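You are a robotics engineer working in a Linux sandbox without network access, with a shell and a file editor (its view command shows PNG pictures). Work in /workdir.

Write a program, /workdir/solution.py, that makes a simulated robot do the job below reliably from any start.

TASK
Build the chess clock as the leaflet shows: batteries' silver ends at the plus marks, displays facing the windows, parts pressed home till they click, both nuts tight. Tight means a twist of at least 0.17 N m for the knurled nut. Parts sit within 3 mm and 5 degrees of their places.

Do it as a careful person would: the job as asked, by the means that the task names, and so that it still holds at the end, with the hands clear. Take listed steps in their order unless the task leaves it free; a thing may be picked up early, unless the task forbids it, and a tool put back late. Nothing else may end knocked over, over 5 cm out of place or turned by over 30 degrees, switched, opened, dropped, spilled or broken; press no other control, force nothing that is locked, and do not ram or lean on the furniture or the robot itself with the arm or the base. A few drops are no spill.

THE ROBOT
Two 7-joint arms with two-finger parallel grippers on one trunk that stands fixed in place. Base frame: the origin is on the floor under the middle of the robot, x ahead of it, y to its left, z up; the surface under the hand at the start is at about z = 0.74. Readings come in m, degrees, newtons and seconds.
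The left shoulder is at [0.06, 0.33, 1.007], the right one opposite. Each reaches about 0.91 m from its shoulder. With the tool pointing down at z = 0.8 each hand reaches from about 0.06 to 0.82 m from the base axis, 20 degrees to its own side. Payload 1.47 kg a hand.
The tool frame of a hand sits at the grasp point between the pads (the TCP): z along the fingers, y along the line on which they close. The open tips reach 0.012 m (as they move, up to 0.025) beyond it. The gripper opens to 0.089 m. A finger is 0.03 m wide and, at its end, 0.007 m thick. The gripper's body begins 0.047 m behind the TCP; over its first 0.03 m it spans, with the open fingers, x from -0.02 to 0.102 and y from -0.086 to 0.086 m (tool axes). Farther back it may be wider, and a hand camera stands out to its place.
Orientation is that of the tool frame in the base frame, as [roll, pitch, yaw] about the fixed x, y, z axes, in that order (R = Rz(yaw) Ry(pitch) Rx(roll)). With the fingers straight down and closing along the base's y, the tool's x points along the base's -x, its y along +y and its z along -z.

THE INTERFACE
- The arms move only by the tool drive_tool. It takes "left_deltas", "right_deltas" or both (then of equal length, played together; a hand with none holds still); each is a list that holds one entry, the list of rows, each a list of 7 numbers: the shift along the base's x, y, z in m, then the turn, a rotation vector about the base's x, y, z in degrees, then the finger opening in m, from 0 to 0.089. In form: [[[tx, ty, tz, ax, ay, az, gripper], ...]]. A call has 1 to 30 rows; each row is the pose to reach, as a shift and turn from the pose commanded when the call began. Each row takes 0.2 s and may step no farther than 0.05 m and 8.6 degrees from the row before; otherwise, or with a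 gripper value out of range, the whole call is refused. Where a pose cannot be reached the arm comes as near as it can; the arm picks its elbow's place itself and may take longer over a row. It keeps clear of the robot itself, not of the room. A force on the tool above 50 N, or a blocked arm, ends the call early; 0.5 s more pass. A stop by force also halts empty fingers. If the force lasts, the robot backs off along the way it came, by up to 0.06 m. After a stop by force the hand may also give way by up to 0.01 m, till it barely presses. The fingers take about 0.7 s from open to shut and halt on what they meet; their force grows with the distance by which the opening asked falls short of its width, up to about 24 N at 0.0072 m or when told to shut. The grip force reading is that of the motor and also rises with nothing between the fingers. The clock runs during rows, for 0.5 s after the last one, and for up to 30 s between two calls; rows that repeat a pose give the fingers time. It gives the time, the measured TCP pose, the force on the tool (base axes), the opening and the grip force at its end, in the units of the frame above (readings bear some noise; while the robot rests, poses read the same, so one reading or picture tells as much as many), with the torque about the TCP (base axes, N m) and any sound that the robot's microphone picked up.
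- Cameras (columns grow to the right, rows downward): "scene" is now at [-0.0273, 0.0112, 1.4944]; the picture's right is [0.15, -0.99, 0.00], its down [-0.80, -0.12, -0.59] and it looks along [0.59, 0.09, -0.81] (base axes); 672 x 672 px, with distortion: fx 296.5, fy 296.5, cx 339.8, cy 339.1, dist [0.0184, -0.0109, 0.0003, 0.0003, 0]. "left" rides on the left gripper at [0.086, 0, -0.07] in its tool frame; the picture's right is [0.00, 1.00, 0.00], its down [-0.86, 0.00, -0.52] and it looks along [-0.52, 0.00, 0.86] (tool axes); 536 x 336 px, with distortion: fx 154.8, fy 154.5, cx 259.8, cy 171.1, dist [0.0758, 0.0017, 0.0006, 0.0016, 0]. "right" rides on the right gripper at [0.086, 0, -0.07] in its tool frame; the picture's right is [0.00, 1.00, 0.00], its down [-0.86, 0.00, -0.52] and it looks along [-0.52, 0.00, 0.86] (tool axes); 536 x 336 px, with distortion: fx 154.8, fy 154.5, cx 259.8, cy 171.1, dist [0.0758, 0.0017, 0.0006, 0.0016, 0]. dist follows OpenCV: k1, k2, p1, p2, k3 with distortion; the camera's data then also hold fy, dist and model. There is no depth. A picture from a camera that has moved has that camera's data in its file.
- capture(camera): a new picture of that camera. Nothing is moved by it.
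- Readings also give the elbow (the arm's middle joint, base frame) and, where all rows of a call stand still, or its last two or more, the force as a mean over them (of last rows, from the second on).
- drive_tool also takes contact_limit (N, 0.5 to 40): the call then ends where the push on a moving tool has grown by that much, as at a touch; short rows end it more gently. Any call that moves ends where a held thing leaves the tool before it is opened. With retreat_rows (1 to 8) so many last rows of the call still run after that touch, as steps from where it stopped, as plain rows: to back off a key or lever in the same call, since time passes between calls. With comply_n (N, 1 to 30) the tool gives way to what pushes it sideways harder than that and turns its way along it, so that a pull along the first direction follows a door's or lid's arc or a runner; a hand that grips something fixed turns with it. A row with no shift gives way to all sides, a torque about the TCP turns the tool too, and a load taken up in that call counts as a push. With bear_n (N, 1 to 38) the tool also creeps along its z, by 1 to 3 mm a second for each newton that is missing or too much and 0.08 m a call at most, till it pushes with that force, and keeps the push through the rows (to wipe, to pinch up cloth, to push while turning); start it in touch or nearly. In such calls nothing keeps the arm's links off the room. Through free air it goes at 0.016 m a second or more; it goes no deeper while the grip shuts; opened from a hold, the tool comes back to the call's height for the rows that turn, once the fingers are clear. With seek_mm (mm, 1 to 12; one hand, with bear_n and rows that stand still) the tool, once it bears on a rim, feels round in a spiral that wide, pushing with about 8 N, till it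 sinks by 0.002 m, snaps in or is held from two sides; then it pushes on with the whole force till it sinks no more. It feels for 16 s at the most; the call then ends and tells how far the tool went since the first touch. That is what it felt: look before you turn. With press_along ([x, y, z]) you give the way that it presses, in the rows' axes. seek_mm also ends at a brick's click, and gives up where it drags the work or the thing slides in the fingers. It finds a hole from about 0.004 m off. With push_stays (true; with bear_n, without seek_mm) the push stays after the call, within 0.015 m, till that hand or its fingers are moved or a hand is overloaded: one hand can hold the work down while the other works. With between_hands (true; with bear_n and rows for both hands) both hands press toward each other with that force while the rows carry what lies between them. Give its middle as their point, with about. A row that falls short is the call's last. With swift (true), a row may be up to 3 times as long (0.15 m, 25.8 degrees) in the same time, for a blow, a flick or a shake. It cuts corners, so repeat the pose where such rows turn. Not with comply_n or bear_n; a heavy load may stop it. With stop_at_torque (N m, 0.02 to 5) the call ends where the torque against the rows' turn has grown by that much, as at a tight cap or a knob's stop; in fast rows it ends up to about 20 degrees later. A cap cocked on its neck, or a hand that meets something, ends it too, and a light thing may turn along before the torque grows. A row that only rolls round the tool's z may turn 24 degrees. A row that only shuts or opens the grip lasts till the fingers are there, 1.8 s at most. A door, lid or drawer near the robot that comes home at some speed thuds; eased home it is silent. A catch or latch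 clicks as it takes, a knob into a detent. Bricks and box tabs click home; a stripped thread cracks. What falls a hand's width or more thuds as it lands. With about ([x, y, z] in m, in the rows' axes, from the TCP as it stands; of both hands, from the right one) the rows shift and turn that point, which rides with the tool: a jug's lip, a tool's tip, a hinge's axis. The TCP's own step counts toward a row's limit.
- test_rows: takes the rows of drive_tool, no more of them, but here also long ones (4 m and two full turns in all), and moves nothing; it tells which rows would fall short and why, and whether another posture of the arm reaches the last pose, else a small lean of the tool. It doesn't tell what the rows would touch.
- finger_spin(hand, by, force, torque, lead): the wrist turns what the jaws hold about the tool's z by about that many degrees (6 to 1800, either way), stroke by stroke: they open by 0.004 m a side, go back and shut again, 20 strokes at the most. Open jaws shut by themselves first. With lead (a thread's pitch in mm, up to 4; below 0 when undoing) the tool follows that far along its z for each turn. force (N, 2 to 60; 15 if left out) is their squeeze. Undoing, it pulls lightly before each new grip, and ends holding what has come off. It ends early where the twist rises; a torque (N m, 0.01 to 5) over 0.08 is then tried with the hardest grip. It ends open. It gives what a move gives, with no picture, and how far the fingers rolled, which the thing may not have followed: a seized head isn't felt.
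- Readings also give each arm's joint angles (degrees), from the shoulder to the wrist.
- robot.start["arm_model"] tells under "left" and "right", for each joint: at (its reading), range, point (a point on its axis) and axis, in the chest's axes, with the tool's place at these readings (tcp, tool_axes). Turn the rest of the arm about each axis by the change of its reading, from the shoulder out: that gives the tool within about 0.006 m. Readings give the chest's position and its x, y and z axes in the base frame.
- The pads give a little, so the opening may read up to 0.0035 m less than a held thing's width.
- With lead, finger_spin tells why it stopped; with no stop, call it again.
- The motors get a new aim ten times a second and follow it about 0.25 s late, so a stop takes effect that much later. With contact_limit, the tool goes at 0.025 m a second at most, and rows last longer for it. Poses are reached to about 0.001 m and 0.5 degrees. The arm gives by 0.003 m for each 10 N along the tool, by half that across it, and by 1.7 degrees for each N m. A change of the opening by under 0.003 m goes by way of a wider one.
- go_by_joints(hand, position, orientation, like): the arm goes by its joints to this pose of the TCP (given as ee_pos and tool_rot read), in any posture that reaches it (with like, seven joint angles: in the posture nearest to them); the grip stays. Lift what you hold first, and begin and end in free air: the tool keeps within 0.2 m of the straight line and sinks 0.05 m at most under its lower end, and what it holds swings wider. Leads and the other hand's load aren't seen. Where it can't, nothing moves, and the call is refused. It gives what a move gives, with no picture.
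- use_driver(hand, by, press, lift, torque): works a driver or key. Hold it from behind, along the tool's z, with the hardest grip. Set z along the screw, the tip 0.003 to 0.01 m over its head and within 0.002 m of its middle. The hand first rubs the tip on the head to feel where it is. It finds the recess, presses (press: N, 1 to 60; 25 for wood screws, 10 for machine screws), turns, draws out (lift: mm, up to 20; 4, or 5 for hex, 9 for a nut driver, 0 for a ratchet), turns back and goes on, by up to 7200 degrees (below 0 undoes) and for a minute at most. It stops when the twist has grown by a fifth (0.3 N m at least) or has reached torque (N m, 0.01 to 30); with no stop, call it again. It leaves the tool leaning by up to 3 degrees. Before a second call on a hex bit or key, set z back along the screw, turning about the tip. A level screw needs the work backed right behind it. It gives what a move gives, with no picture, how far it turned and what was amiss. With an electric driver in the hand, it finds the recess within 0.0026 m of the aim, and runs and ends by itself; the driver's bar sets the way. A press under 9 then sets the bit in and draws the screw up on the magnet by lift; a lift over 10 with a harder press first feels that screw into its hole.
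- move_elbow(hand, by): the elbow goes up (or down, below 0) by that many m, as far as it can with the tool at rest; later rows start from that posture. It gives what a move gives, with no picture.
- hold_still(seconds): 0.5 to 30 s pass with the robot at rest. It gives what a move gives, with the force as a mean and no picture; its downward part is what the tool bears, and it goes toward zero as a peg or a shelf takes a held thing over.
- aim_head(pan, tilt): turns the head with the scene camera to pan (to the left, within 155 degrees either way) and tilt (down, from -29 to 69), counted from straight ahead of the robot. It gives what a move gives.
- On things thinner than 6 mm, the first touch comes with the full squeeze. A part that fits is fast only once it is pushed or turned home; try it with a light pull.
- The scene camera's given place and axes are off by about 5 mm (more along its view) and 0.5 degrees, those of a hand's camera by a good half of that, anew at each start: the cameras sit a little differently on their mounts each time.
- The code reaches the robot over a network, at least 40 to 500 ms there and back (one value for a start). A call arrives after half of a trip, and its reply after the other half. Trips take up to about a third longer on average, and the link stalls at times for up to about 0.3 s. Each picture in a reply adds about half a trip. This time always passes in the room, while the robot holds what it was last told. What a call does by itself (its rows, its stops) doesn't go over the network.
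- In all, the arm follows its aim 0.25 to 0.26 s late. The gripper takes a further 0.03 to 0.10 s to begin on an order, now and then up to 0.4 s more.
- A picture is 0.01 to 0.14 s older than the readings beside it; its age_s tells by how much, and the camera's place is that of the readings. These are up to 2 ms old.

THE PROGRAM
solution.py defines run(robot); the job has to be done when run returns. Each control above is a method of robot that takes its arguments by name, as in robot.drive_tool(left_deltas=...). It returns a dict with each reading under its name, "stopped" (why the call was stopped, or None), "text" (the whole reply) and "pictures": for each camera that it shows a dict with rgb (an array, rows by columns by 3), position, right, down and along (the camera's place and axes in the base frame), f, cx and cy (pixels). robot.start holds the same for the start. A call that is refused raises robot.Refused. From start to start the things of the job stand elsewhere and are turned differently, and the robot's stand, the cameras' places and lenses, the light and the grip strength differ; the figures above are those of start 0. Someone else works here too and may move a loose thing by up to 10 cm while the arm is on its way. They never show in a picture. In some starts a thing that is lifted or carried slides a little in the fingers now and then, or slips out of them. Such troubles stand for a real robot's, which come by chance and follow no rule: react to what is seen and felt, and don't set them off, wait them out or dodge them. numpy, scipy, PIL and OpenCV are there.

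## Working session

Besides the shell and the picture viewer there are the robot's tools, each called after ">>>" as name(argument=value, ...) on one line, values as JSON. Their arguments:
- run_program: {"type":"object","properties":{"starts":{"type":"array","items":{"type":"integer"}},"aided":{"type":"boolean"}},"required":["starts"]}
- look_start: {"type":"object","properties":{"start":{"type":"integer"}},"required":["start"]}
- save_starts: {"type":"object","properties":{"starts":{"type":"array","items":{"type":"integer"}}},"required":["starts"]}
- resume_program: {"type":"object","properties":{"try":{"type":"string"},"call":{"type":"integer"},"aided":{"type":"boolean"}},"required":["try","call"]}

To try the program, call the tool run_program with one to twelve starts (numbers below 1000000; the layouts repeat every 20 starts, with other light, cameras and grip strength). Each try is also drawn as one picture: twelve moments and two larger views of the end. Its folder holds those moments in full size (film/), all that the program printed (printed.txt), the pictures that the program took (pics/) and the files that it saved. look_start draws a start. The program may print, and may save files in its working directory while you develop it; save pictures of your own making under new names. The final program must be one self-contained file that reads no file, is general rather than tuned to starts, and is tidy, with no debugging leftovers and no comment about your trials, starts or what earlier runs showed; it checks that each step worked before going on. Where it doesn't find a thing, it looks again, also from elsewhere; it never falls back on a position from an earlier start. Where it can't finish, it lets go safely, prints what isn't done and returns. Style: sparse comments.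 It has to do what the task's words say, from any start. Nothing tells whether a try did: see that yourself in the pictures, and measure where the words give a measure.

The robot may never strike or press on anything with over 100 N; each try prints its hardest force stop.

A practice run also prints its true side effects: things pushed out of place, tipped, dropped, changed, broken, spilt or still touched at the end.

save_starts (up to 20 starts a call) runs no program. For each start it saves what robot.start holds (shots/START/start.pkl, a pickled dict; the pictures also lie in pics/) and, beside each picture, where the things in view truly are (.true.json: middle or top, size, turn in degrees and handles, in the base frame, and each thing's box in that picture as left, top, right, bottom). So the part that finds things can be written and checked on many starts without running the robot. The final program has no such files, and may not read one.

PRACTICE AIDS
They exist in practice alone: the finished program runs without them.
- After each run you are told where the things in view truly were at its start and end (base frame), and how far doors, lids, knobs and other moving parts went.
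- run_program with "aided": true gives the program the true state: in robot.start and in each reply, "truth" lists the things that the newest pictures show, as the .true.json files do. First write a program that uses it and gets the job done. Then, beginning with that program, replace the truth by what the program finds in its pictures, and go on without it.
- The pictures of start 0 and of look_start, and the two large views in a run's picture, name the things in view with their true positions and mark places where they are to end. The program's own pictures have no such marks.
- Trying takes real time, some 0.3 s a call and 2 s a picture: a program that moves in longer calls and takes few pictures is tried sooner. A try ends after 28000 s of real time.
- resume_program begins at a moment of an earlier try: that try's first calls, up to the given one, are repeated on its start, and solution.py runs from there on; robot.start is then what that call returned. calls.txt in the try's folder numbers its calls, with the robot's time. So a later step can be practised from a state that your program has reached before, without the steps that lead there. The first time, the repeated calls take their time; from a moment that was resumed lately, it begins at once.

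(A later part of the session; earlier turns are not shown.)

>>> run_program(starts=[1022,1024,1025,1026,1029,1032,1033,1034,1035,1036,1037,1038])

```text
start 1022: the program ran to its end; ended at 1426 s after 547 calls; force stops 0; side effects: none; picture: runs/025_start1022/film.png
truly, at the start (base frame, m): window panel middle [0.721, 0.282, 0.769], turned -76.0 degrees; long panel middle [0.769, 0.294, 0.769], turned -76.0 degrees; short panel middle [0.66, 0.32, 0.769], turned -76.0 degrees; short panel middle [0.685, 0.219, 0.769], turned -76.0 degrees; top panel middle [0.802, -0.186, 0.749], turned -4.0 degrees; timer module middle [0.707, -0.086, 0.747], turned 14.0 degrees; buzzer middle [0.73, 0.047, 0.748], turned 133.0 degrees; battery middle [0.498, 0.302, 0.747], turned 160.0 degrees; display module middle [0.469, 0.197, 0.762], turned -83.0 degrees; battery middle [0.513, 0.024, 0.747], turned 118.0 degrees; display module middle [0.479, 0.111, 0.762], turned -83.0 degrees; knurled nut middle [0.457, -0.287, 0.746], turned -121.0 degrees; knurled nut middle [0.476, -0.358, 0.746], turned -117.0 degrees; large button middle [0.519, -0.109, 0.748], turned 136.0 degrees; large button middle [0.43, -0.111, 0.748], turned -63.0 degrees; small button middle [0.533, -0.43, 0.748], turned 29.0 degrees
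truly, at the end (base frame, m): window panel middle [0.597, 0.054, 0.775], turned -91.0 degrees; short panel middle [0.635, -0.033, 0.775], turned -1.0 degrees; top panel middle [0.637, 0.054, 0.809], turned -91.0 degrees; display module middle [0.606, 0.01, 0.771], turned -92.0 degrees; display module middle [0.607, 0.098, 0.771], turned -91.0 degrees; knurled nut middle [0.675, -0.035, 0.811], turned -72.0 degrees; knurled nut middle [0.678, 0.139, 0.811], turned -94.0 degrees; large button middle [0.637, 0.105, 0.815], turned 120.0 degrees; large button middle [0.635, 0.001, 0.815], turned -34.0 degrees; small button middle [0.606, 0.054, 0.815], turned 43.0 degrees; small button middle [0.666, 0.053, 0.815], turned -76.0 degrees; battery holder middle [0.485, 0.4, 0.743], turned -90.0 degrees
[545] DONE red button board 636.85 53.22 740.16 0.00 0.00 -1.20 
The clock is built.

start 1024: the program ran to its end; ended at 1875 s after 647 calls; force stops 0; side effects: none; picture: runs/025_start1024/film.png
truly, at the start (base frame, m): window panel middle [0.603, 0.34, 0.769], turned -128.0 degrees; long panel middle [0.642, 0.309, 0.769], turned -128.0 degrees; short panel middle [0.595, 0.411, 0.769], turned -128.0 degrees; short panel middle [0.531, 0.33, 0.769], turned -128.0 degrees; top panel middle [0.549, -0.284, 0.749], turned -176.0 degrees; timer module middle [0.453, 0.194, 0.747], turned -83.0 degrees; buzzer middle [0.485, -0.033, 0.748], turned 95.0 degrees; battery middle [0.38, 0.569, 0.747], turned 25.0 degrees; display module middle [0.391, 0.309, 0.762], turned -89.0 degrees; battery middle [0.328, 0.275, 0.747], turned -51.0 degrees; display module middle [0.392, 0.223, 0.762], turned -89.0 degrees; knurled nut middle [0.376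, -0.043, 0.746], turned -54.0 degrees; knurled nut middle [0.477, -0.074, 0.746], turned 57.0 degrees; large button middle [0.617, -0.08, 0.748], turned 128.0 degrees; large button middle [0.572, -0.135, 0.748], turned -77.0 degrees; small button middle [0.45, 0.123, 0.748], turned 20.0 degrees
truly, at the end (base frame, m): window panel middle [0.495, 0.098, 0.775], turned 91.0 degrees; short panel middle [0.536, 0.012, 0.775], turned -179.0 degrees; top panel middle [0.534, 0.098, 0.809], turned -89.0 degrees; display module middle [0.504, 0.053, 0.771], turned -89.0 degrees; display module middle [0.503, 0.141, 0.771], turned -89.0 degrees; knurled nut middle [0.572, 0.186, 0.811], turned -67.0 degrees; knurled nut middle [0.575, 0.012, 0.811], turned 72.0 degrees; large button middle [0.532, 0.15, 0.815], turned 159.0 degrees; large button middle [0.535, 0.046, 0.815], turned -31.0 degrees; small button middle [0.504, 0.097, 0.815], turned -174.0 degrees; small button middle [0.564, 0.098, 0.815], turned 122.0 degrees; battery holder middle [0.385, 0.45, 0.743], turned -90.0 degrees; display holder middle [0.391, 0.266, 0.744], turned -89.0 degrees
[646] DONE red button board 534.18 97.72 739.97 0.00 0.00 1.17 
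The clock is built.

start 1025: the program ran to its end; ended at 2347 s after 932 calls; force stops 0; side effects: none; picture: runs/025_start1025/film.png
truly, at the start (base frame, m): window panel middle [0.659, 0.201, 0.769], turned -81.0 degrees; long panel middle [0.709, 0.208, 0.769], turned -81.0 degrees; short panel middle [0.602, 0.245, 0.769], turned -81.0 degrees; short panel middle [0.618, 0.142, 0.769], turned -81.0 degrees; top panel middle [0.687, -0.358, 0.749], turned 11.0 degrees; timer module middle [0.483, -0.109, 0.747], turned 10.0 degrees; buzzer middle [0.54, -0.158, 0.748], turned -34.0 degrees; battery middle [0.548, 0.216, 0.747], turned 85.0 degrees; display module middle [0.462, 0.127, 0.762], turned -102.0 degrees; battery middle [0.713, 0.032, 0.747], turned 46.0 degrees; display module middle [0.444, 0.043, 0.762], turned -102.0 degrees; knurled nut middle [0.533, -0.412, 0.746], turned 3.0 degrees; knurled nut middle [0.593, -0.493, 0.746], turned 5.0 degrees; large button middle [0.638, -0.253, 0.748], turned -179.0 degrees; large button middle [0.446, -0.434, 0.748], turned 155.0 degrees; small button middle [0.483, -0.288, 0.748], turned 11.0 degrees
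truly, at the end (base frame, m): window panel middle [0.596, -0.098, 0.775], turned -90.0 degrees; short panel middle [0.636, -0.184, 0.775], turned 0.0 degrees; short panel middle [0.635, -0.012, 0.775], turned 0.0 degrees; top panel middle [0.635, -0.098, 0.81], turned -90.0 degrees; display module middle [0.605, -0.142, 0.771], turned -89.0 degrees; display module middle [0.604, -0.055, 0.771], turned -90.0 degrees; knurled nut middle [0.547, 0.07, 0.746], turned -126.0 degrees; knurled nut middle [0.593, -0.493, 0.746], turned 5.0 degrees; large button middle [0.638, -0.253, 0.748], turned -179.0 degrees; large button middle [0.446, -0.434, 0.748], turned 155.0 degrees; small button middle [0.483, -0.288, 0.748], turned 11.0 degrees; small button middle [0.518, -0.608, 0.748], turned 58.0 degrees
[926] SETDOWN nut [0.5481 0.0694 0.7402] 0.0 7.747944944621056e-06
   [928] drive_ r {'contact_limit': 2.5} F[-0.3, -0.1, 0.2] w0.0235 stopped in row 21 (right hand): the force on the tool changed by as much as was asked; the commanded pose now lies on the row's line, as far along as the tool got

start 1026: the program ran to its end; ended at 1456 s after 554 calls; force stops 0; side effects: none; picture: runs/025_start1026/film.png
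truly, at the start (base frame, m): window panel middle [0.734, 0.325, 0.769], turned -93.0 degrees; long panel middle [0.784, 0.323, 0.769], turned -93.0 degrees; short panel middle [0.686, 0.379, 0.769], turned -93.0 degrees; short panel middle [0.681, 0.276, 0.769], turned -93.0 degrees; top panel middle [0.739, -0.226, 0.749], turned 117.0 degrees; timer module middle [0.532, -0.267, 0.747], turned 165.0 degrees; buzzer middle [0.462, -0.387, 0.748], turned 125.0 degrees; battery middle [0.573, 0.548, 0.747], turned -59.0 degrees; display module middle [0.562, 0.3, 0.762], turned -91.0 degrees; battery middle [0.599, 0.429, 0.747], turned 7.0 degrees; display module middle [0.561, 0.214, 0.762], turned -91.0 degrees; knurled nut middle [0.551, -0.133, 0.746], turned 168.0 degrees; knurled nut middle [0.473, -0.201, 0.746], turned -31.0 degrees; large button middle [0.545, -0.05, 0.748], turned 122.0 degrees; large button middle [0.607, -0.197, 0.748], turned 98.0 degrees; small button middle [0.452, -0.006, 0.748], turned 65.0 degrees
truly, at the end (base frame, m): window panel middle [0.597, 0.05, 0.775], turned 90.0 degrees; short panel middle [0.636, -0.036, 0.775], turned 180.0 degrees; top panel middle [0.636, 0.05, 0.809], turned -90.0 degrees; display module middle [0.606, 0.005, 0.771], turned -90.0 degrees; display module middle [0.606, 0.093, 0.771], turned -90.0 degrees; knurled nut middle [0.676, -0.037, 0.811], turned 180.0 degrees; knurled nut middle [0.676, 0.137, 0.811], turned -32.0 degrees; large button middle [0.636, 0.102, 0.815], turned 76.0 degrees; large button middle [0.636, -0.002, 0.815], turned 141.0 degrees; small button middle [0.606, 0.05, 0.815], turned 21.0 degrees; small button middle [0.666, 0.05, 0.815], turned 155.0 degrees; battery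 holder middle [0.485, 0.4, 0.743], turned -90.0 degrees
[552] DONE red button board 635.97 49.99 740.17 0.00 0.00 -0.05 
The clock is built.

start 1029: the program ran to its end; ended at 1547 s after 588 calls; force stops 0; side effects: none; picture: runs/025_start1029/film.png
truly, at the start (base frame, m): window panel middle [0.65, 0.265, 0.769], turned -102.0 degrees; long panel middle [0.699, 0.254, 0.769], turned -102.0 degrees; short panel middle [0.613, 0.327, 0.769], turned -102.0 degrees; short panel middle [0.59, 0.225, 0.769], turned -102.0 degrees; top panel middle [0.792, -0.205, 0.749], turned 67.0 degrees; timer module middle [0.609, -0.126, 0.747], turned 16.0 degrees; buzzer middle [0.541, -0.012, 0.748], turned -20.0 degrees; battery middle [0.451, 0.059, 0.747], turned 137.0 degrees; display module middle [0.531, 0.282, 0.762], turned -90.0 degrees; battery middle [0.539, 0.471, 0.747], turned -19.0 degrees; display module middle [0.531, 0.196, 0.762], turned -90.0 degrees; knurled nut middle [0.442, -0.216, 0.746], turned 74.0 degrees; knurled nut middle [0.582, -0.303, 0.746], turned -7.0 degrees; large button middle [0.775, 0.102, 0.748], turned 62.0 degrees; large button middle [0.827, -0.032, 0.748], turned -13.0 degrees; small button middle [0.607, -0.185, 0.748], turned 41.0 degrees
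truly, at the end (base frame, m): window panel middle [0.596, 0.054, 0.775], turned 92.0 degrees; long panel middle [0.674, 0.057, 0.775], turned 92.0 degrees; short panel middle [0.639, -0.031, 0.775], turned -178.0 degrees; top panel middle [0.636, 0.055, 0.809], turned -88.0 degrees; display module middle [0.607, 0.01, 0.771], turned -88.0 degrees; display module middle [0.604, 0.097, 0.771], turned -88.0 degrees; knurled nut middle [0.672, 0.144, 0.811], turned 86.0 degrees; knurled nut middle [0.679, -0.03, 0.811], turned 31.0 degrees; large button middle [0.633, 0.107, 0.815], turned 99.0 degrees; large button middle [0.637, 0.003, 0.815], turned 4.0 degrees; small button middle [0.605, 0.054, 0.815], turned 28.0 degrees; small button middle [0.665, 0.056, 0.815], turned 32.0 degrees; battery holder middle [0.485, 0.4, 0.743], turned -90.0 degrees
[586] DONE red button board 635.79 55.37 740.07 0.00 0.00 2.13 
The clock is built.

start 1032: the program ran to its end; ended at 1801 s after 656 calls; force stops 0; side effects: none; picture: runs/025_start1032/film.png
truly, at the start (base frame, m): window panel middle [0.751, 0.28, 0.769], turned -85.0 degrees; long panel middle [0.8, 0.284, 0.769], turned -85.0 degrees; short panel middle [0.696, 0.328, 0.769], turned -85.0 degrees; short panel middle [0.705, 0.224, 0.769], turned -85.0 degrees; top panel middle [0.696, -0.398, 0.749], turned -88.0 degrees; timer module middle [0.754, -0.048, 0.747], turned -83.0 degrees; buzzer middle [0.508, -0.3, 0.748], turned 31.0 degrees; battery middle [0.469, 0.262, 0.747], turned -177.0 degrees; display module middle [0.529, 0.194, 0.762], turned -82.0 degrees; battery middle [0.591, 0.355, 0.747], turned 145.0 degrees; display module middle [0.541, 0.109, 0.762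], turned -82.0 degrees; knurled nut middle [0.49, -0.357, 0.746], turned 30.0 degrees; knurled nut middle [0.54, -0.357, 0.746], turned -82.0 degrees; large button middle [0.558, -0.522, 0.748], turned -106.0 degrees; large button middle [0.509, -0.004, 0.748], turned -39.0 degrees; small button middle [0.543, -0.101, 0.748], turned 42.0 degrees
truly, at the end (base frame, m): window panel middle [0.596, 0.001, 0.775], turned -89.0 degrees; long panel middle [0.673, 0.003, 0.775], turned -89.0 degrees; short panel middle [0.635, -0.084, 0.775], turned 1.0 degrees; top panel middle [0.634, 0.003, 0.809], turned -89.0 degrees; display module middle [0.605, -0.043, 0.771], turned -89.0 degrees; display module middle [0.604, 0.045, 0.771], turned -89.0 degrees; knurled nut middle [0.676, -0.084, 0.811], turned 27.0 degrees; knurled nut middle [0.673, 0.09, 0.811], turned -46.0 degrees; large button middle [0.634, 0.054, 0.815], turned -30.0 degrees; large button middle [0.635, -0.05, 0.815], turned -8.0 degrees; small button middle [0.605, 0.002, 0.815], turned -2.0 degrees; small button middle [0.665, 0.002, 0.815], turned 161.0 degrees; battery holder middle [0.504, 0.317, 0.743], turned -78.0 degrees
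[654] DONE red button board 633.73 2.07 739.93 0.00 0.00 0.67 
The clock is built.

start 1033: the program ran to its end; ended at 1755 s after 658 calls; force stops 0; side effects: none; picture: runs/025_start1033/film.png
truly, at the start (base frame, m): window panel middle [0.732, 0.313, 0.769], turned -101.0 degrees; long panel middle [0.781, 0.304, 0.769], turned -101.0 degrees; short panel middle [0.692, 0.374, 0.769], turned -101.0 degrees; short panel middle [0.673, 0.272, 0.769], turned -101.0 degrees; top panel middle [0.777, -0.11, 0.749], turned -96.0 degrees; timer module middle [0.536, -0.36, 0.747], turned 107.0 degrees; buzzer middle [0.477, 0.037, 0.748], turned -126.0 degrees; battery middle [0.574, 0.401, 0.747], turned 45.0 degrees; display module middle [0.497, 0.197, 0.762], turned -101.0 degrees; battery middle [0.452, 0.309, 0.747], turned -100.0 degrees; display module middle [0.48, 0.113, 0.762], turned -101.0 degrees; knurled nut middle [0.478, -0.13, 0.746], turned -101.0 degrees; knurled nut middle [0.605, -0.267, 0.746], turned 27.0 degrees; large button middle [0.466, -0.289, 0.748], turned 172.0 degrees; large button middle [0.528, 0.032, 0.748], turned -30.0 degrees; small button middle [0.48, -0.083, 0.748], turned -46.0 degrees
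truly, at the end (base frame, m): window panel middle [0.595, 0.052, 0.775], turned 90.0 degrees; short panel middle [0.634, -0.034, 0.775], turned -180.0 degrees; top panel middle [0.635, 0.051, 0.809], turned -90.0 degrees; display module middle [0.604, 0.007, 0.771], turned -90.0 degrees; display module middle [0.604, 0.095, 0.771], turned -90.0 degrees; knurled nut middle [0.674, 0.139, 0.811], turned -125.0 degrees; knurled nut middle [0.674, -0.035, 0.811], turned 119.0 degrees; large button middle [0.634, 0.104, 0.815], turned -159.0 degrees; large button middle [0.634, 0.0, 0.815], turned -60.0 degrees; small button middle [0.604, 0.052, 0.815], turned -76.0 degrees; small button middle [0.664, 0.052, 0.815], turned -34.0 degrees; battery holder middle [0.485, 0.4, 0.743], turned -90.0 degrees
[656] DONE red button board 634.34 51.48 739.88 0.00 0.00 -0.03 
The clock is built.

start 1034: the program ran to its end; ended at 1534 s after 541 calls; force stops 0; side effects: none; picture: runs/025_start1034/film.png
truly, at the start (base frame, m): window panel middle [0.572, 0.259, 0.769], turned -98.0 degrees; long panel middle [0.622, 0.252, 0.769], turned -98.0 degrees; short panel middle [0.53, 0.317, 0.769], turned -98.0 degrees; short panel middle [0.516, 0.214, 0.769], turned -98.0 degrees; top panel middle [0.66, -0.193, 0.749], turned -90.0 degrees; timer module middle [0.335, 0.017, 0.747], turned -94.0 degrees; buzzer middle [0.46, -0.302, 0.748], turned 41.0 degrees; battery middle [0.412, -0.031, 0.747], turned -101.0 degrees; display module middle [0.391, 0.184, 0.762], turned -90.0 degrees; battery middle [0.447, 0.267, 0.747], turned -102.0 degrees; display module middle [0.391, 0.098, 0.762], turned -90.0 degrees; knurled nut middle [0.47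, -0.235, 0.746], turned 111.0 degrees; knurled nut middle [0.548, -0.331, 0.746], turned -2.0 degrees; large button middle [0.46, -0.142, 0.748], turned -35.0 degrees; large button middle [0.403, -0.365, 0.748], turned 92.0 degrees; small button middle [0.578, -0.369, 0.748], turned 179.0 degrees
truly, at the end (base frame, m): window panel middle [0.497, 0.0, 0.775], turned -89.0 degrees; long panel middle [0.575, 0.0, 0.775], turned -90.0 degrees; short panel middle [0.537, -0.085, 0.775], turned -180.0 degrees; short panel middle [0.536, 0.086, 0.775], turned 1.0 degrees; top panel middle [0.536, 0.001, 0.809], turned -90.0 degrees; timer module middle [0.536, -0.013, 0.759], turned -89.0 degrees; buzzer middle [0.536, 0.025, 0.761], turned -179.0 degrees; battery middle [0.564, -0.041, 0.759], turned -90.0 degrees; display module middle [0.506, -0.044, 0.771], turned -90.0 degrees; battery middle [0.563, 0.043, 0.759], turned -89.0 degrees; display module middle [0.506, 0.044, 0.771], turned -89.0 degrees; knurled nut middle [0.575, 0.088, 0.811], turned 41.0 degrees; knurled nut middle [0.577, -0.086, 0.811], turned 42.0 degrees; large button middle [0.536, 0.053, 0.815], turned -5.0 degrees; large button middle [0.536, -0.051, 0.815], turned 152.0 degrees; small button middle [0.506, 0.0, 0.815], turned 179.0 degrees
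[540] DONE red button board 535.90 0.16 740.18 0.00 0.00 0.36 
The clock is built.

start 1035: the program ran to its end; ended at 1477 s after 568 calls; force stops 0; side effects: none; picture: runs/025_start1035/film.png
truly, at the start (base frame, m): window panel middle [0.489, 0.19, 0.769], turned -72.0 degrees; long panel middle [0.536, 0.206, 0.769], turned -72.0 degrees; short panel middle [0.425, 0.224, 0.769], turned -72.0 degrees; short panel middle [0.458, 0.125, 0.769], turned -72.0 degrees; top panel middle [0.609, -0.201, 0.749], turned 89.0 degrees; timer module middle [0.372, -0.103, 0.747], turned 82.0 degrees; buzzer middle [0.613, -0.429, 0.748], turned -3.0 degrees; battery middle [0.535, 0.38, 0.747], turned 109.0 degrees; display module middle [0.344, 0.166, 0.762], turned -88.0 degrees; battery middle [0.326, -0.002, 0.747], turned -51.0 degrees; display module middle [0.347, 0.08, 0.762], turned -88.0 degrees; knurled nut middle [0.351, -0.343, 0.746], turned 161.0 degrees; knurled nut middle [0.305, -0.345, 0.746], turned 9.0 degrees; large button middle [0.619, -0.341, 0.748], turned 111.0 degrees; large button middle [0.494, -0.354, 0.748], turned -159.0 degrees; small button middle [0.301, -0.185, 0.748], turned 98.0 degrees
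truly, at the end (base frame, m): window panel middle [0.445, -0.051, 0.775], turned -91.0 degrees; short panel middle [0.481, -0.139, 0.775], turned -1.0 degrees; top panel middle [0.484, -0.053, 0.809], turned -92.0 degrees; display module middle [0.453, -0.096, 0.771], turned -92.0 degrees; display module middle [0.455, -0.008, 0.771], turned -92.0 degrees; knurled nut middle [0.527, 0.033, 0.811], turned 101.0 degrees; knurled nut middle [0.522, -0.141, 0.811], turned 12.0 degrees; large button middle [0.486, -0.001, 0.815], turned -176.0 degrees; large button middle [0.483, -0.105, 0.815], turned -100.0 degrees; small button middle [0.454, -0.052, 0.815], turned 65.0 degrees; small button middle [0.514, -0.054, 0.815], turned 142.0 degrees; battery holder middle [0.335, 0.3, 0.743], turned -90.0 degrees
[567] DONE red button board 483.65 -52.89 740.05 0.00 0.00 -1.65 
The clock is built.

start 1036: the program ran to its end; ended at 1395 s after 482 calls; force stops 0; side effects: none; picture: runs/025_start1036/film.png
truly, at the start (base frame, m): window panel middle [0.613, 0.315, 0.769], turned -108.0 degrees; long panel middle [0.661, 0.299, 0.769], turned -108.0 degrees; short panel middle [0.581, 0.379, 0.769], turned -108.0 degrees; short panel middle [0.55, 0.28, 0.769], turned -108.0 degrees; top panel middle [0.638, -0.184, 0.749], turned -112.0 degrees; timer module middle [0.707, 0.11, 0.747], turned -151.0 degrees; buzzer middle [0.53, -0.455, 0.748], turned 172.0 degrees; battery middle [0.383, 0.231, 0.747], turned -87.0 degrees; display module middle [0.453, 0.222, 0.762], turned -72.0 degrees; battery middle [0.441, 0.462, 0.747], turned -12.0 degrees; display module middle [0.479, 0.14, 0.762], turned -72.0 degrees; knurled nut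 middle [0.373, -0.251, 0.746], turned 1.0 degrees; knurled nut middle [0.439, -0.148, 0.746], turned -12.0 degrees; large button middle [0.448, -0.29, 0.748], turned -133.0 degrees; large button middle [0.518, -0.113, 0.748], turned -124.0 degrees; small button middle [0.511, -0.061, 0.748], turned -28.0 degrees
truly, at the end (base frame, m): window panel middle [0.545, 0.051, 0.775], turned 90.0 degrees; long panel middle [0.623, 0.051, 0.775], turned 90.0 degrees; short panel middle [0.584, -0.034, 0.775], turned -179.0 degrees; top panel middle [0.585, 0.051, 0.809], turned -90.0 degrees; display module middle [0.554, 0.008, 0.771], turned -90.0 degrees; display module middle [0.554, 0.095, 0.771], turned -90.0 degrees; knurled nut middle [0.624, 0.139, 0.811], turned 13.0 degrees; knurled nut middle [0.625, -0.035, 0.811], turned -6.0 degrees; large button middle [0.584, 0.104, 0.815], turned -74.0 degrees; large button middle [0.584, 0.0, 0.815], turned -109.0 degrees; small button middle [0.554, 0.051, 0.815], turned -35.0 degrees; small button middle [0.614, 0.052, 0.815], turned 73.0 degrees; battery holder middle [0.435, 0.4, 0.743], turned -90.0 degrees
[480] DONE red button board 583.46 51.15 739.91 0.00 0.00 0.21 
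The clock is built.

start 1037: the program ran to its end; ended at 1454 s after 474 calls; force stops 0; side effects: none; picture: runs/025_start1037/film.png
truly, at the start (base frame, m): window panel middle [0.614, 0.172, 0.769], turned -96.0 degrees; long panel middle [0.664, 0.166, 0.769], turned -96.0 degrees; short panel middle [0.57, 0.229, 0.769], turned -96.0 degrees; short panel middle [0.559, 0.126, 0.769], turned -96.0 degrees; top panel middle [0.662, -0.447, 0.749], turned 153.0 degrees; timer module middle [0.479, -0.02, 0.747], turned 101.0 degrees; buzzer middle [0.572, -0.237, 0.748], turned -120.0 degrees; battery middle [0.418, -0.078, 0.747], turned -95.0 degrees; display module middle [0.446, 0.137, 0.762], turned -70.0 degrees; battery middle [0.418, 0.223, 0.747], turned 113.0 degrees; display module middle [0.476, 0.057, 0.762], turned -70.0 degrees; knurled nut middle [0.508, -0.276, 0.746], turned 75.0 degrees; knurled nut middle [0.438, -0.379, 0.746], turned -166.0 degrees; large button middle [0.466, -0.136, 0.748], turned 106.0 degrees; large button middle [0.51, -0.49, 0.748], turned -169.0 degrees; small button middle [0.445, -0.426, 0.748], turned -127.0 degrees
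truly, at the end (base frame, m): window panel middle [0.548, -0.048, 0.775], turned -89.0 degrees; long panel middle [0.626, -0.048, 0.775], turned -89.0 degrees; short panel middle [0.588, -0.134, 0.775], turned 1.0 degrees; short panel middle [0.586, 0.038, 0.775], turned 1.0 degrees; top panel middle [0.588, -0.048, 0.809], turned -89.0 degrees; timer module middle [0.587, -0.062, 0.76], turned 91.0 degrees; buzzer middle [0.587, -0.024, 0.761], turned 0.0 degrees; battery middle [0.615, -0.09, 0.759], turned -90.0 degrees; display module middle [0.557, -0.093, 0.771], turned -89.0 degrees; battery middle [0.614, -0.006, 0.759], turned -90.0 degrees; display module middle [0.556, -0.005, 0.771], turned -89.0 degrees; knurled nut middle [0.628, -0.134, 0.811], turned 72.0 degrees; knurled nut middle [0.626, 0.04, 0.811], turned -39.0 degrees; large button middle [0.586, 0.004, 0.815], turned 136.0 degrees; large button middle [0.588, -0.1, 0.815], turned -93.0 degrees; small button middle [0.557, -0.048, 0.815], turned -112.0 degrees
[473] DONE red button board 586.89 -47.46 739.87 0.00 0.00 0.49 
The clock is built.

start 1038: the program ran to its end; ended at 1315 s after 496 calls; force stops 0; side effects: none; picture: runs/025_start1038/film.png
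truly, at the start (base frame, m): window panel middle [0.638, 0.16, 0.769], turned -74.0 degrees; long panel middle [0.686, 0.174, 0.769], turned -74.0 degrees; short panel middle [0.576, 0.196, 0.769], turned -74.0 degrees; short panel middle [0.605, 0.096, 0.769], turned -74.0 degrees; top panel middle [0.377, -0.308, 0.749], turned -86.0 degrees; timer module middle [0.376, -0.042, 0.747], turned 120.0 degrees; buzzer middle [0.434, -0.44, 0.748], turned -125.0 degrees; battery middle [0.506, 0.085, 0.747], turned -3.0 degrees; display module middle [0.418, 0.142, 0.762], turned -86.0 degrees; battery middle [0.392, -0.143, 0.747], turned 131.0 degrees; display module middle [0.425, 0.056, 0.762], turned -86.0 degrees; knurled nut middle [0.496, -0.315, 0.746], turned -50.0 degrees; knurled nut middle [0.367, -0.537, 0.746], turned 77.0 degrees; large button middle [0.649, -0.467, 0.748], turned 47.0 degrees; large button middle [0.754, -0.374, 0.748], turned 40.0 degrees; small button middle [0.613, -0.004, 0.748], turned -137.0 degrees
truly, at the end (base frame, m): window panel middle [0.5, -0.098, 0.775], turned -90.0 degrees; short panel middle [0.538, -0.185, 0.775], turned 0.0 degrees; top panel middle [0.54, -0.099, 0.809], turned -90.0 degrees; display module middle [0.509, -0.144, 0.771], turned -90.0 degrees; display module middle [0.509, -0.056, 0.771], turned -90.0 degrees; knurled nut middle [0.579, -0.013, 0.811], turned -98.0 degrees; knurled nut middle [0.579, -0.187, 0.811], turned 122.0 degrees; large button middle [0.539, -0.047, 0.815], turned 92.0 degrees; large button middle [0.539, -0.151, 0.815], turned 100.0 degrees; small button middle [0.509, -0.099, 0.815], turned -167.0 degrees; small button middle [0.569, -0.1, 0.815], turned 58.0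 degrees; battery holder middle [0.385, 0.25, 0.743], turned -90.0 degrees
[494] DONE red button board 539.40 -99.59 740.27 0.00 0.00 -0.04 
The clock is built.
```

```bash
cd /workdir; mkdir -p keep/025 && cp -r runs/025_* keep/025/; M='LODGED\|NUDGE' ./ev 025 1022 1024 1025 1026 1029 1032 1033 1034 1035 1036 1037 1038
```

```text
== 1022
[336] PLAN top panel 3.97 RELAY
[347] SETDOWN top panel [ 0.675 -0.358 0.740] 0.0 1.979
[377] PLAN nut 1.0 RELAY
[389] SETDOWN nut [ 0.475 -0.198 0.740] 0.0 2.315e-05
== 1024
[72] SETDOWN buzzer [ 0.431 -0.172 0.74 ] 0.0 2.615
[189] TROUBLE battery something is in its way
[221] SETDOWN battery [ 0.431 -0.156 0.74 ] 0.0 4.089
[239] FOUND battery [ 0.445 -0.155 0.747 ] 0 
[253] TROUBLE battery it has left the fingers
[265] FOUND battery [0.442 0.074 0.747 ] 0 
[450] TROUBLE top panel it has left the fingers
[461] FOUND top panel [ 0.549 -0.283 0.749] 0 
[477] TROUBLE top panel it has moved in the fingers
== 1025
[79] SETDOWN buzzer [0.547 0.067 0.740] 8.537e-07 2.829
[138] PLAN battery 3.03 RELAY
[151] SETDOWN battery [0.555 0.059 0.740] 0.0 5.648
[387] PLAN nut 1.05 RELAY
[395] SETDOWN nut [0.555 0.059 0.740] 8.537e-07 0.000
[399] PLAN nut 1.12 RELAY
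[412] SETDOWN nut [0.547 0.059 0.740] 0.0 9.755e-10
[427] SETDOWN nut [0.547 0.059 0.740] 0.0 9.779e-10
[428] TROUBLE nut it has left the fingers
[442] FOUND nut [0.551 0.048 0.746] 0 
[456] TROUBLE nut the fingers did not close on it
[489] FOUND nut [ 0.538 -0.035 0.746] 0 
[499] SETDOWN nut [0.548 0.069 0.740] 0.0 7.429e-06
[519] FOUND nut [0.549 0.069 0.746] 0 
[533] SETDOWN nut [0.548 0.069 0.740] 0.0 7.857e-06
[534] TROUBLE nut it has left the fingers
[552] FOUND nut [0.564 0.061 0.746] 180 
[563] HANDOVER nut 
[572] taken 0.024
[577] SETDOWN nut [0.548 0.069 0.740] 0.0 7.567e-06
[578] TROUBLE nut it has left the fingers
[594] FOUND nut [0.589 0.122 0.746] 0 
[614] SETDOWN nut [0.548 0.069 0.740] 0.0 7.480e-06
[636] FOUND nut [0.549 0.07 0.746] 0 
[648] SETDOWN nut [0.548 0.069 0.740] 0.0 7.537e-06
[668] FOUND nut [0.549 0.069 0.746] 0 
[681] SETDOWN nut [0.548 0.069 0.740] 0.0 7.807e-06
[701] FOUND nut [0.548 0.070 0.746] 0 
[718] SETDOWN nut [0.548 0.069 0.740] 0.0 7.615e-06
[719] TROUBLE nut it has left the fingers
[737] FOUND nut [0.493 0.114 0.746] 0 
[751] SETDOWN nut [0.548 0.069 0.740] 0.0 6.530e-06
[773] FOUND nut [0.549 0.069 0.746] 0 
[787] SETDOWN nut [0.548 0.069 0.740] 0.0 7.785e-06
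[807] FOUND nut [0.548 0.070 0.746] 0 
[826] SETDOWN nut [0.548 0.069 0.740] 0.0 7.858e-06
[846] FOUND nut [0.549 0.070 0.746] 0 
[860] SETDOWN nut [0.548 0.069 0.740] 0.0 7.660e-06
[880] FOUND nut [0.548 0.070 0.746] 0 
[893] SETDOWN nut [0.548 0.069 0.740] 0.0 7.776e-06
[913] FOUND nut [0.548 0.069 0.746] 0 
Stopped at the nut: too many attempts have failed. Not fitted: nut, nut, white button, black button, yellow bu
[926] SETDOWN nut [0.548 0.069 0.740] 0.0 7.747e-06
== 1026
[86] SETDOWN buzzer [0.522 0.073 0.740] 0.0 2.739
[141] TROUBLE timer it has moved in the fingers
== 1029
[312] PLAN top panel 5.47 RELAY
[322] SETDOWN top panel [ 0.675 -0.413 0.740] 0.0 1.988
[343] SETDOWN top panel [ 0.675 -0.413 0.740] 0.0 1.853
== 1032
[76] TROUBLE buzzer it has left the fingers
[121] FOUND buzzer [ 0.514 -0.263 0.747] 90 
[142] HANDOVER buzzer 
[150] taken 0.014
[172] PLAN timer 14.65 RELAY
[184] SETDOWN timer [ 0.506 -0.167 0.739] 0.0 3.528
[186] TROUBLE timer it has left the fingers
[204] FOUND timer [ 0.482 -0.210 0.746] 180 
[215] HANDOVER timer 
[223] taken 0.016
[393] TROUBLE short panel it has left the fingers
[424] FOUND short panel [0.708 0.223 0.768] 0 
[501] PLAN nut 1.05 RELAY
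[511] SETDOWN nut [ 0.473 -0.126 0.739] 0.0 2.136e-07
== 1033
[98] TROUBLE timer it is not where it was
[419] TROUBLE nut it has left the fingers
[457] FOUND nut [ 0.758 -0.199 0.746] 180 
[474] TROUBLE nut the fingers did not close on it
[486] FOUND nut [ 0.757 -0.186 0.746] 180 
[500] HANDOVER nut 
[512] taken 0.024
[517] SETDOWN nut [ 0.562 -0.108 0.739] 0.0 0.000
[534] FOUND nut [ 0.564 -0.108 0.746] 0 
== 1034
[76] SETDOWN buzzer [ 0.391 -0.200 0.740] 0.0 2.580
[128] TROUBLE timer it is not between the fingers
[132] TROUBLE timer it is not where it was
== 1035
[82] SETDOWN buzzer [ 0.380 -0.202 0.740] 0.0 2.572
== 1036
[130] TROUBLE battery it is not between the fingers
== 1037
[75] SETDOWN buzzer [ 0.416 -0.209 0.739] 0.0 2.602
== 1038
[69] TROUBLE buzzer it is not between the fingers
[73] TROUBLE buzzer it is not where it was
```

```bash
cd /workdir; X='go_by_\|option\|orient\|track\|settled\|resolve\|contact_limit.: 6' ./sl 025 1025 385 440 210; echo ...; X='go_by_\|option\|orient\|track\|settled\|resolve\|contact_limit.: 6' ./sl 025 1025 630 700 210
```

```text
[387] verify top panel 0.99 242 0.1
[387] DONE top panel board 636.11 -98.64 740.23 0.00 0.00 0.24 
[387] PLAN nut 1.05 ('right', 0.041, ([ 0.53, -0.41, 0.77, 174.92, 0. , 0. ]), '0.00 0.00 29.39 -0.00 -180.00 -0.00') RELAY
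[393] between True 0.61 221 -0.29 0.11 0.00
[394] gripped nut 0.0233 [0.1935 0.0712 0.3209] [0.4, -0.1, 0.9]
[395] SETDOWN nut [0.5556 0.0597 0.7402] 8.537736462515939e-07 0.00022451703309418202
 [397] r {cl: 2.5} F[-0.8, -0.3, -0.4] w0.0233 r21: CONTACT
[399] PLAN nut 1.12 ('left', 0.041, ([ 0.56, 0.06, 0.77, 178.61, 0. , 0. ]), '0.00 0.00 29.39 -0.00 -180.00 -0.00') RELAY
[410] between True 0.53 222 0.02 -0.48 -0.00
[411] gripped nut 0.0232 [-0.496 -0.0288 0.0771] [0.2, -0.2, 0.2]
[412] SETDOWN nut [0.5476 0.0597 0.7402] 0.0 9.755132639770314e-10
 [414] l {cl: 2.5} F[-0.3, 0.0, 0.4] w0.0232 r20: CONTACT
[416] PLAN nut 1.12 ('left', 0.041, ([ 0.55, 0.06, 0.77, 179. , 0. , 0. ]), '0.00 0.00 29.39 -0.00 -180.00 -0.00') RELAY
[425] between True 0.54 222 0.46 0.01 -0.00
[426] gripped nut 0.0235 [-0.1479 -1.0022 0.5764] [-0.2, 0.1, 1.2]
[427] SETDOWN nut [0.5476 0.0597 0.7402] 0.0 9.779510756652599e-10
 [428] l {} F[0.3, -0.5, 0.2] w0.0 heard: thud | r9: the held thing left the tool; the commanded pose is now the measured one
The nut: it has left the fingers.
[428] TROUBLE nut it has left the fingers
[428] LOST nut [0.547 0.0599 0.783 ]
...
[636] FOUND nut [0.5493 0.07 0.7467] 0 
[636] PLAN nut 3.5 ('right', np.float64(0.0364), ([ 0.54, 0.07, 0.77, 149.92, 0. , -0. ]), '8.07 0.00 29.92 180.00 -0.00 0.00') 
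[645] between True 0.71 222 -0.50 0.12 -0.00
[646] gripped nut 0.0248 [-0.1026 0.4011 0.3929] [0.0, 0.4, 0.9]
[648] hold nut 0.9 189 [-0.8 -0.5 0.2] [-0. 0.06 0. ] 
[648] onward True 0.2 True
[648] SETDOWN nut [0.5481 0.0694 0.7402] 0.0 7.537281604975301e-06
 [650] r {cl: 2.5} F[0.5, -0.5, 0.2] w0.0248 r21: CONTACT
[668] FOUND nut [0.5492 0.0693 0.7467] 0 
[668] PLAN nut 3.41 ('right', np.float64(0.0364), ([ 0.55, 0.07, 0.77, 242.35, 0. , -0. ]), '4.03 0.00 29.92 127.28 -127.28 -0.00') 
[678] between True 0.4 222 0.38 -0.28 0.00
[679] gripped nut 0.0241 [-0.335 -0.059 -0.1069] [-0.1, -1.1, 0.5]
[681] hold nut 0.98 170 [-0. 1. 0.2] [-0. 0.06 0. ] 
[681] onward True 0.4 True
[681] SETDOWN nut [0.5481 0.0694 0.7402] 0.0 7.807413351076146e-06
 [683] r {cl: 2.5} F[0.1, -0.1, 0.7] w0.023 r21: CONTACT
```

```bash
cd /workdir; export X='go_by_\|option\|orient\|track\|resolve'; ./sl 025 1024 172 225 200; echo ......; ./sl 025 1029 322 358 200
```

```text
[172] gripped battery 0.0143 [-0.4496 -0.0756 0.3624] [-0.5, -0.5, 0.3]
[174] hold battery 0.36 122 [ 0. 0.2 -0. ] [ 0. -0. 0.05] 
[181] shown 0.4 179 0.00 -1.16 0.15 0.00 2.89 -0.04 
[186] onward False 3.0 False
[188] hold battery 0.4 95 [-0.6 0.4 -0.1] [ 0. -0.01 0.04] 
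 [189] l {cl: 6} F[-0.7, -0.4, 1.9] w0.0143 r10: CONTACT
The battery: something is in its way.
[189] TROUBLE battery something is in its way
[191] hold battery 0.31 131 [0.2 0.1 0. ] [ 0. -0. 0.03] 
[198] shown 0.33 181 0.29 -1.15 0.27 0.01 1.27 -0.07 
[201] onward False 3.0 False
[203] hold battery 0.44 87 [-0.5 0.5 -0.1] [ 0. -0.01 0.04] 
 [204] l {cl: 6} F[-0.5, 0.6, 1.2] w0.0143 r10: CONTACT
The battery: something is in its way.
[204] TROUBLE battery something is in its way
[206] hold battery 0.37 133 [ 0.1 0.3 -0. ] [ 0. -0. 0.06] 
[213] shown 0.44 188 0.61 -0.89 0.29 0.02 0.04 -0.10 
[216] onward False 3.0 False
[218] hold battery 0.25 122 [0.2 1. 0. ] [ 0. 0. -0.02] 
 [219] l {cl: 6} F[1.2, -1.3, 0.8] w0.0143 r10: CONTACT
The battery: something is in its way.
[219] TROUBLE battery something is in its way
[221] hold battery 0.36 128 [0.6 0.8 0.1] [-0. 0.01 0.02] 
[221] onward False 3.0 False
[221] SETDOWN battery [ 0.4313 -0.1564 0.74 ] 0.0 4.0892809035266735
 [223] l {cl: 2.5} F[0.3, 1.1, 0.8] w0.0143 r20: CONTACT
......
[322] SETDOWN top panel [ 0.6753 -0.4135 0.7401] 0.0 1.988870060844068
 [324] r {cl: 2.5} F[-0.8, -0.1, -0.9] w0.0141 r21: CONTACT
[329] corner holes [0.31 1.17]
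[329] PLAN top panel 1.9 ('right', 0.03, ([ 0.68, -0.41, 0.77, 97.94, 0. , 0. ]), '0.00 0.00 31.46 -0.00 -180.00 -0.00') 
[340] between True 1.0 322 0.12 0.30 0.05
[341] gripped top panel 0.0138 [-0.5476 -0.1204 0.3012] [0.0, -0.2, 1.1]
[343] hold top panel 0.95 391 [-0.1 0.4 0.3] [-0.03 0.06 0.08] 
[343] onward True inf False
[343] SETDOWN top panel [ 0.6753 -0.4135 0.7401] 0.0 1.8538519573241206
 [345] r {cl: 2.5} F[-0.6, -0.1, -0.1] w0.0138 r22: CONTACT
[350] corner holes [0.31 1.12]
[350] PLAN top panel 1.86 ('right', 0.03, ([ 0.68, -0.41, 0.77, 187.34, 0. , 0. ]), '0.00 0.00 31.46 -0.00 -180.00 -0.00') 
[357] between True 1.0 327 0.04 0.06 0.01
[358] gripped top panel 0.0138 [-0.2007 0.6547 0.4991] [-0.1, 0.5, 1.1]
```

```bash
cd /workdir; X='go_by_\|option\|resolve' ./sl 025 1024 150 174 200; python3 ex/shows.py keep/025/025_start1024 '(hold|shown):battery' 170 200 4 330
```

```text
[151] hold battery 0.61 89 [-0.3 1. 0.1] [ 0. 0.09 -0.11] 
[151] onward True 3.9 False
[153] track board 0.92 1514 -0.31 0.15 -0.00
[153] hold battery 0.81 78 [-0.4 -0.2 0. ] [-0. 0.07 -0.16] 
[155] laid -1.23 -0.61 6.43 0.10 0.04 -0.17 [-0.44, -2.0, -0.33] [-0.06, 0.03, 0.0]
 [156] l {cl: 3} F[-1.1, -1.5, 0.6] w0.0141 r4: CONTACT
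[156] laid -1.28 -0.13 5.54 0.10 0.14 -0.07 [-1.1, -1.5, 0.6]
 [161] l {cl: 18} F[-4.4, 1.7, 16.7] w0.0 heard: snap
[161] pressed battery [ 2. 0.7 -6.2] True
[163] track board 0.91 1561 0.28 0.31 0.08
[163] verify battery 0.98 115 0.8
[163] DONE battery board 535.50 100.12 739.97 0.00 0.00 0.03 
[163] plus [ nan -0.9 -0.95 -0.75 -0.83 nan -1.19 -0.97 -0.87 -0.75 -0.6 -0.75]
[163] PLAN battery 4.15 ('left', 0.03, ([ 0.32, 0.28, 0.77, 146.36, 0. , 0. ]), '-7.00 0.00 28.96 -0.00 -180.00 -0.00') 
[166] track stand 0.67 417 0.18 -0.77 -0.00 0.00 0.00 0.17
[166] track battery 0.59 190 -0.69 -0.12 -6.01
[166] orient battery -0.02
[171] between True 0.48 185 0.14 0.19 -0.24
[172] gripped battery 0.0143 [-0.4496 -0.0756 0.3624] [-0.5, -0.5, 0.3]
[174] hold battery 0.36 122 [ 0. 0.2 -0. ] [ 0. -0. 0.05] 
```

View /workdir/v/a.png

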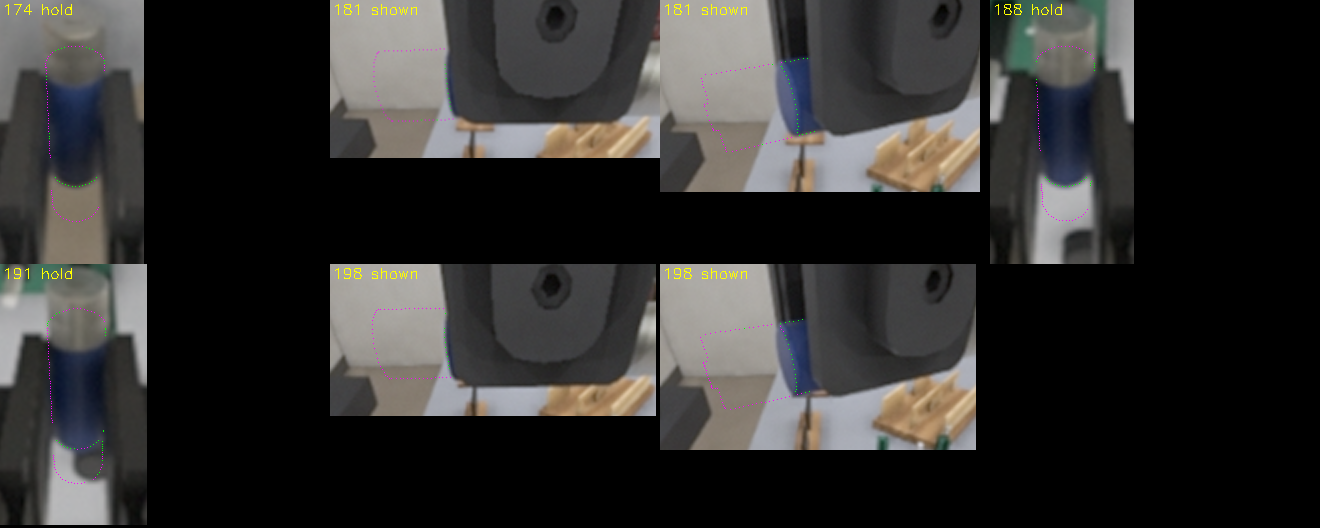

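```bash
cd /workdir; cat ex/shows.py; cat ex/t_btn.py; cat tl.py | head -60
```

```text
"""python3 ex/shows.py RUNDIR tagregex from to [cols] [size]: overlays saved by _show"""
import sys,re,pickle;sys.path[:0]=['/workdir']
import tl,cv2,numpy as np
def shows(d,cur=False):
    G={'__name__':'__main__'};exec(tl.src() if cur else open(d+'/solution.py').read(),G);rec=tl.record(d);f=open(d+'/shows.pkl','rb');out=[]
    B=lambda l:[(G['KINDS'][n].shape,T) for n,T in l]
    try:
        while True:
            n,vn,tag,given,mount,rob,b,o=pickle.load(f)
            v=G['View'](list(rec[vn][2]['pictures'].values())[0],mount,[(G['gripper'](w),T) for w,T in rob]);v.given=given
            out.append((n,tag,v,B(b),B(o),[x[0] for x in b]))
    except EOFError:pass
    return G,out
if __name__=='__main__':
    a=sys.argv;ims=[];S=int(a[6]) if len(a)>6 else 380
    for d in a[1].split(','):
      G,out=shows(d)
      for n,tag,v,b,o,names in out:
        if re.search(a[2],tag+':'+names[0]) and int(a[3])<=n<=int(a[4]):
            sz=max(tl.overlay(G,v,b,o,k=1).shape[:2]);im=tl.overlay(G,v,b,o,k=max(2,min(8,S//sz)))
            if max(im.shape)>S:im=cv2.resize(im,None,fx=S/max(im.shape),fy=S/max(im.shape),interpolation=cv2.INTER_AREA)
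            im=im.copy();cv2.putText(im,f'{n} {tag}',(2,14),0,.5,(255,255,0),1);ims.append(im)
    tl.save('a',tl.grid(ims,int(a[5]) if len(a)>5 else 4))
import sys,pickle;sys.path[:0]=['/workdir','/workdir/ex']
import numpy as np,tl
exec(tl.src());np.set_printoptions(precision=2,suppress=True,linewidth=200)
H=[]
for s,n,tag,p,given,mount,rob,(name,T),o in pickle.load(open('ex/holds.pkl','rb')):
    if name in sys.argv[1].split(','):
        v=View(p,mount,[(gripper(w),U) for w,U in rob]);v.given=given
        F=min((U for w,U in rob),key=lambda U:norm((U-T)[:3,3]));H.append((s,n,tag,name,v,F,inv(F)@T,[(KINDS[k].shape,P) for k,P in o]))
if __name__=='__main__':
 for d0,h,d1 in eval(sys.argv[2]):
  hs=[];ss=[]
  for i,(s,n,tag,name,v,F,P,o) in enumerate(H):
    c=name.split()[0].replace('white','ivory');sh=Shape(disc(c,0,0,0,h,d0),disc(c,0,0,h,16,d1))
    if tag=='hold':
        r=fit([(sh,SAME)],P,[(v,F,o)],np.array([0.001, 0.0008, 0.0004, 0.1, 0.3, 0.4]));hs.append([r.support,r.count,*(r.pose-P)[[0,2],3]/MM])
    elif H[i-1][:3]==(s,n,tag):
        r=fit([(sh,SAME)],P,[(x[4],x[5],None) for x in H[i-1:i+1]],np.array([0.003, 0.001, 0.003, 0.5, 15,.5]),(6,4,3,2,2));ss.append((round(r.support,2).item(),round(tilt_of(DOWN@r.pose))))
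  hs=np.array(hs);print(d0,h,d1,hs.mean(0),np.sort(hs[:,0])[:4],ss)
import pickle,json,cv2,numpy as np,glob,os
def ray(p,u,v):
    K=np.array([[p['f'],0,p['cx']],[0,p['fy'],p['cy']],[0,0,1.]])
    xy=cv2.undistortPointsIter(np.array([[[u,v]]],float),K,np.array(p['dist'],float),None,None,(3,50,1e-9))[0,0]
    d=xy[0]*np.array(p['right'])+xy[1]*np.array(p['down'])+np.array(p['along'])
    return d/np.linalg.norm(d)
def atz(p,u,v,z):
    d=ray(p,u,v);o=np.array(p['position']);return o+d*(z-o[2])/d[2]
def tri(obs):
    A=np.zeros((3,3));b=np.zeros(3)
    for p,u,v in obs:
        d=ray(p,u,v);M=np.eye(3)-np.outer(d,d);A+=M;b+=M@np.array(p['position'])
    return np.linalg.solve(A,b)
def proj(p,P):
    P=np.asarray(P,float)-np.array(p['position'])
    z=P@np.array(p['along']);x=P@np.array(p['right'])/z;y=P@np.array(p['down'])/z
    k1,k2,p1,p2,k3=p['dist'];r2=x*x+y*y;k=1+k1*r2+k2*r2*r2
    return np.stack([(x*k+2*p1*x*y+p2*(r2+2*x*x))*p['f']+p['cx'],(y*k+p1*(r2+2*y*y)+2*p2*x*y)*p['fy']+p['cy']],-1)
def load(f):
    f=f.replace('.png','');p=json.load(open(f+'.json'));p['rgb']=cv2.imread(f+'.png')[:,:,::-1].copy()
    for k in ('position','right','down','along','dist'):p[k]=np.array(p[k],float)
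    return p
def start(s): return pickle.load(open(f'/workdir/shots/{s}/start.pkl','rb'))
def warp(p,o,ex,ey,w,h,res):
    I,J=np.meshgrid(np.arange(int(h/res))*res,np.arange(int(w/res))*res,indexing='ij')
    uv=proj(p,np.array(o)+J[...,None]*np.array(ex)+I[...,None]*np.array(ey)).astype('f')
    return cv2.remap(p['rgb'],uv[...,0],uv[...,1],cv2.INTER_CUBIC)
def save(n,im): cv2.imwrite('/workdir/v/'+n+'.png',im[:,:,::-1] if im.ndim==3 else im)
def grid(ims,n):
    h=max(i.shape[0] for i in ims);w=max(i.shape[1] for i in ims)
    ims=[np.pad(i,((0,h-i.shape[0]),(0,w-i.shape[1]),(0,0))) for i in ims]
    ims=ims+[np.zeros_like(ims[0])]*(-len(ims)%n)
    return np.vstack([np.hstack(ims[k:k+n]) for k in range(0,len(ims),n)])
def record(d):
    """list of (name,args,reply) with rgb restored"""
    out=[];f=open(d+'/record.pkl','rb')
    try:
        while True: out.append(pickle.load(f))
    except EOFError: pass
    for c in('left','right','scene'):
        fs=sorted(glob.glob(f'{d}/pics/*_{c}.png'),key=lambda s:int(os.path.basename(s).split('_')[0]))
        ps=[o['pictures'][c] for n,a,o in out if c in o['pictures']]
        if len(fs)!=len(ps): print('PIC COUNT',c,len(fs),len(ps))
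        for p,x in zip(ps,fs): p['rgb']=cv2.imread(x)[:,:,::-1].copy()
    return out
def src(*names):
    return ''.join(open(f).read() for f in sorted(glob.glob('/workdir/src/*.py')) if not names or os.path.basename(f)[0] in names[0])
def overlay(G,view,bodies,others=(),k=3,crop=True,pad=14,reach=2):
    pts,g,off,w=G['find_edges'](view,bodies,others,reach)
    im=cv2.resize(np.clip(view.image*(150/view.grey),0,255),None,fx=k,fy=k,interpolation=cv2.INTER_CUBIC)
    im=(255*(np.clip(im,0,255)/255)**.75).astype(np.uint8)
    uv=view.pixels(pts) if len(pts) else np.zeros((0,2))
    for (u,v),o,ww in zip(uv,off,w):
        c=(0,255,0) if abs(o)<.8 and ww>.15 else (255,0,255)
        cv2.circle(im,(int(round((u+.5)*k-.5)),int(round((v+.5)*k-.5))),0 if k<5 else 1,c,-1)
    if crop:
        uv=view.pixels(np.concatenate([G['carry'](T,s.corners) for s,T in bodies]))
        lo=np.clip(uv.min(0)-pad,0,np.array(view.image.shape[1::-1])-10).astype(int)*k;hi=np.maximum(uv.max(0)+pad,10).astype(int)*k
        im=im[lo[1]:hi[1],lo[0]:hi[0]]
    return im
```

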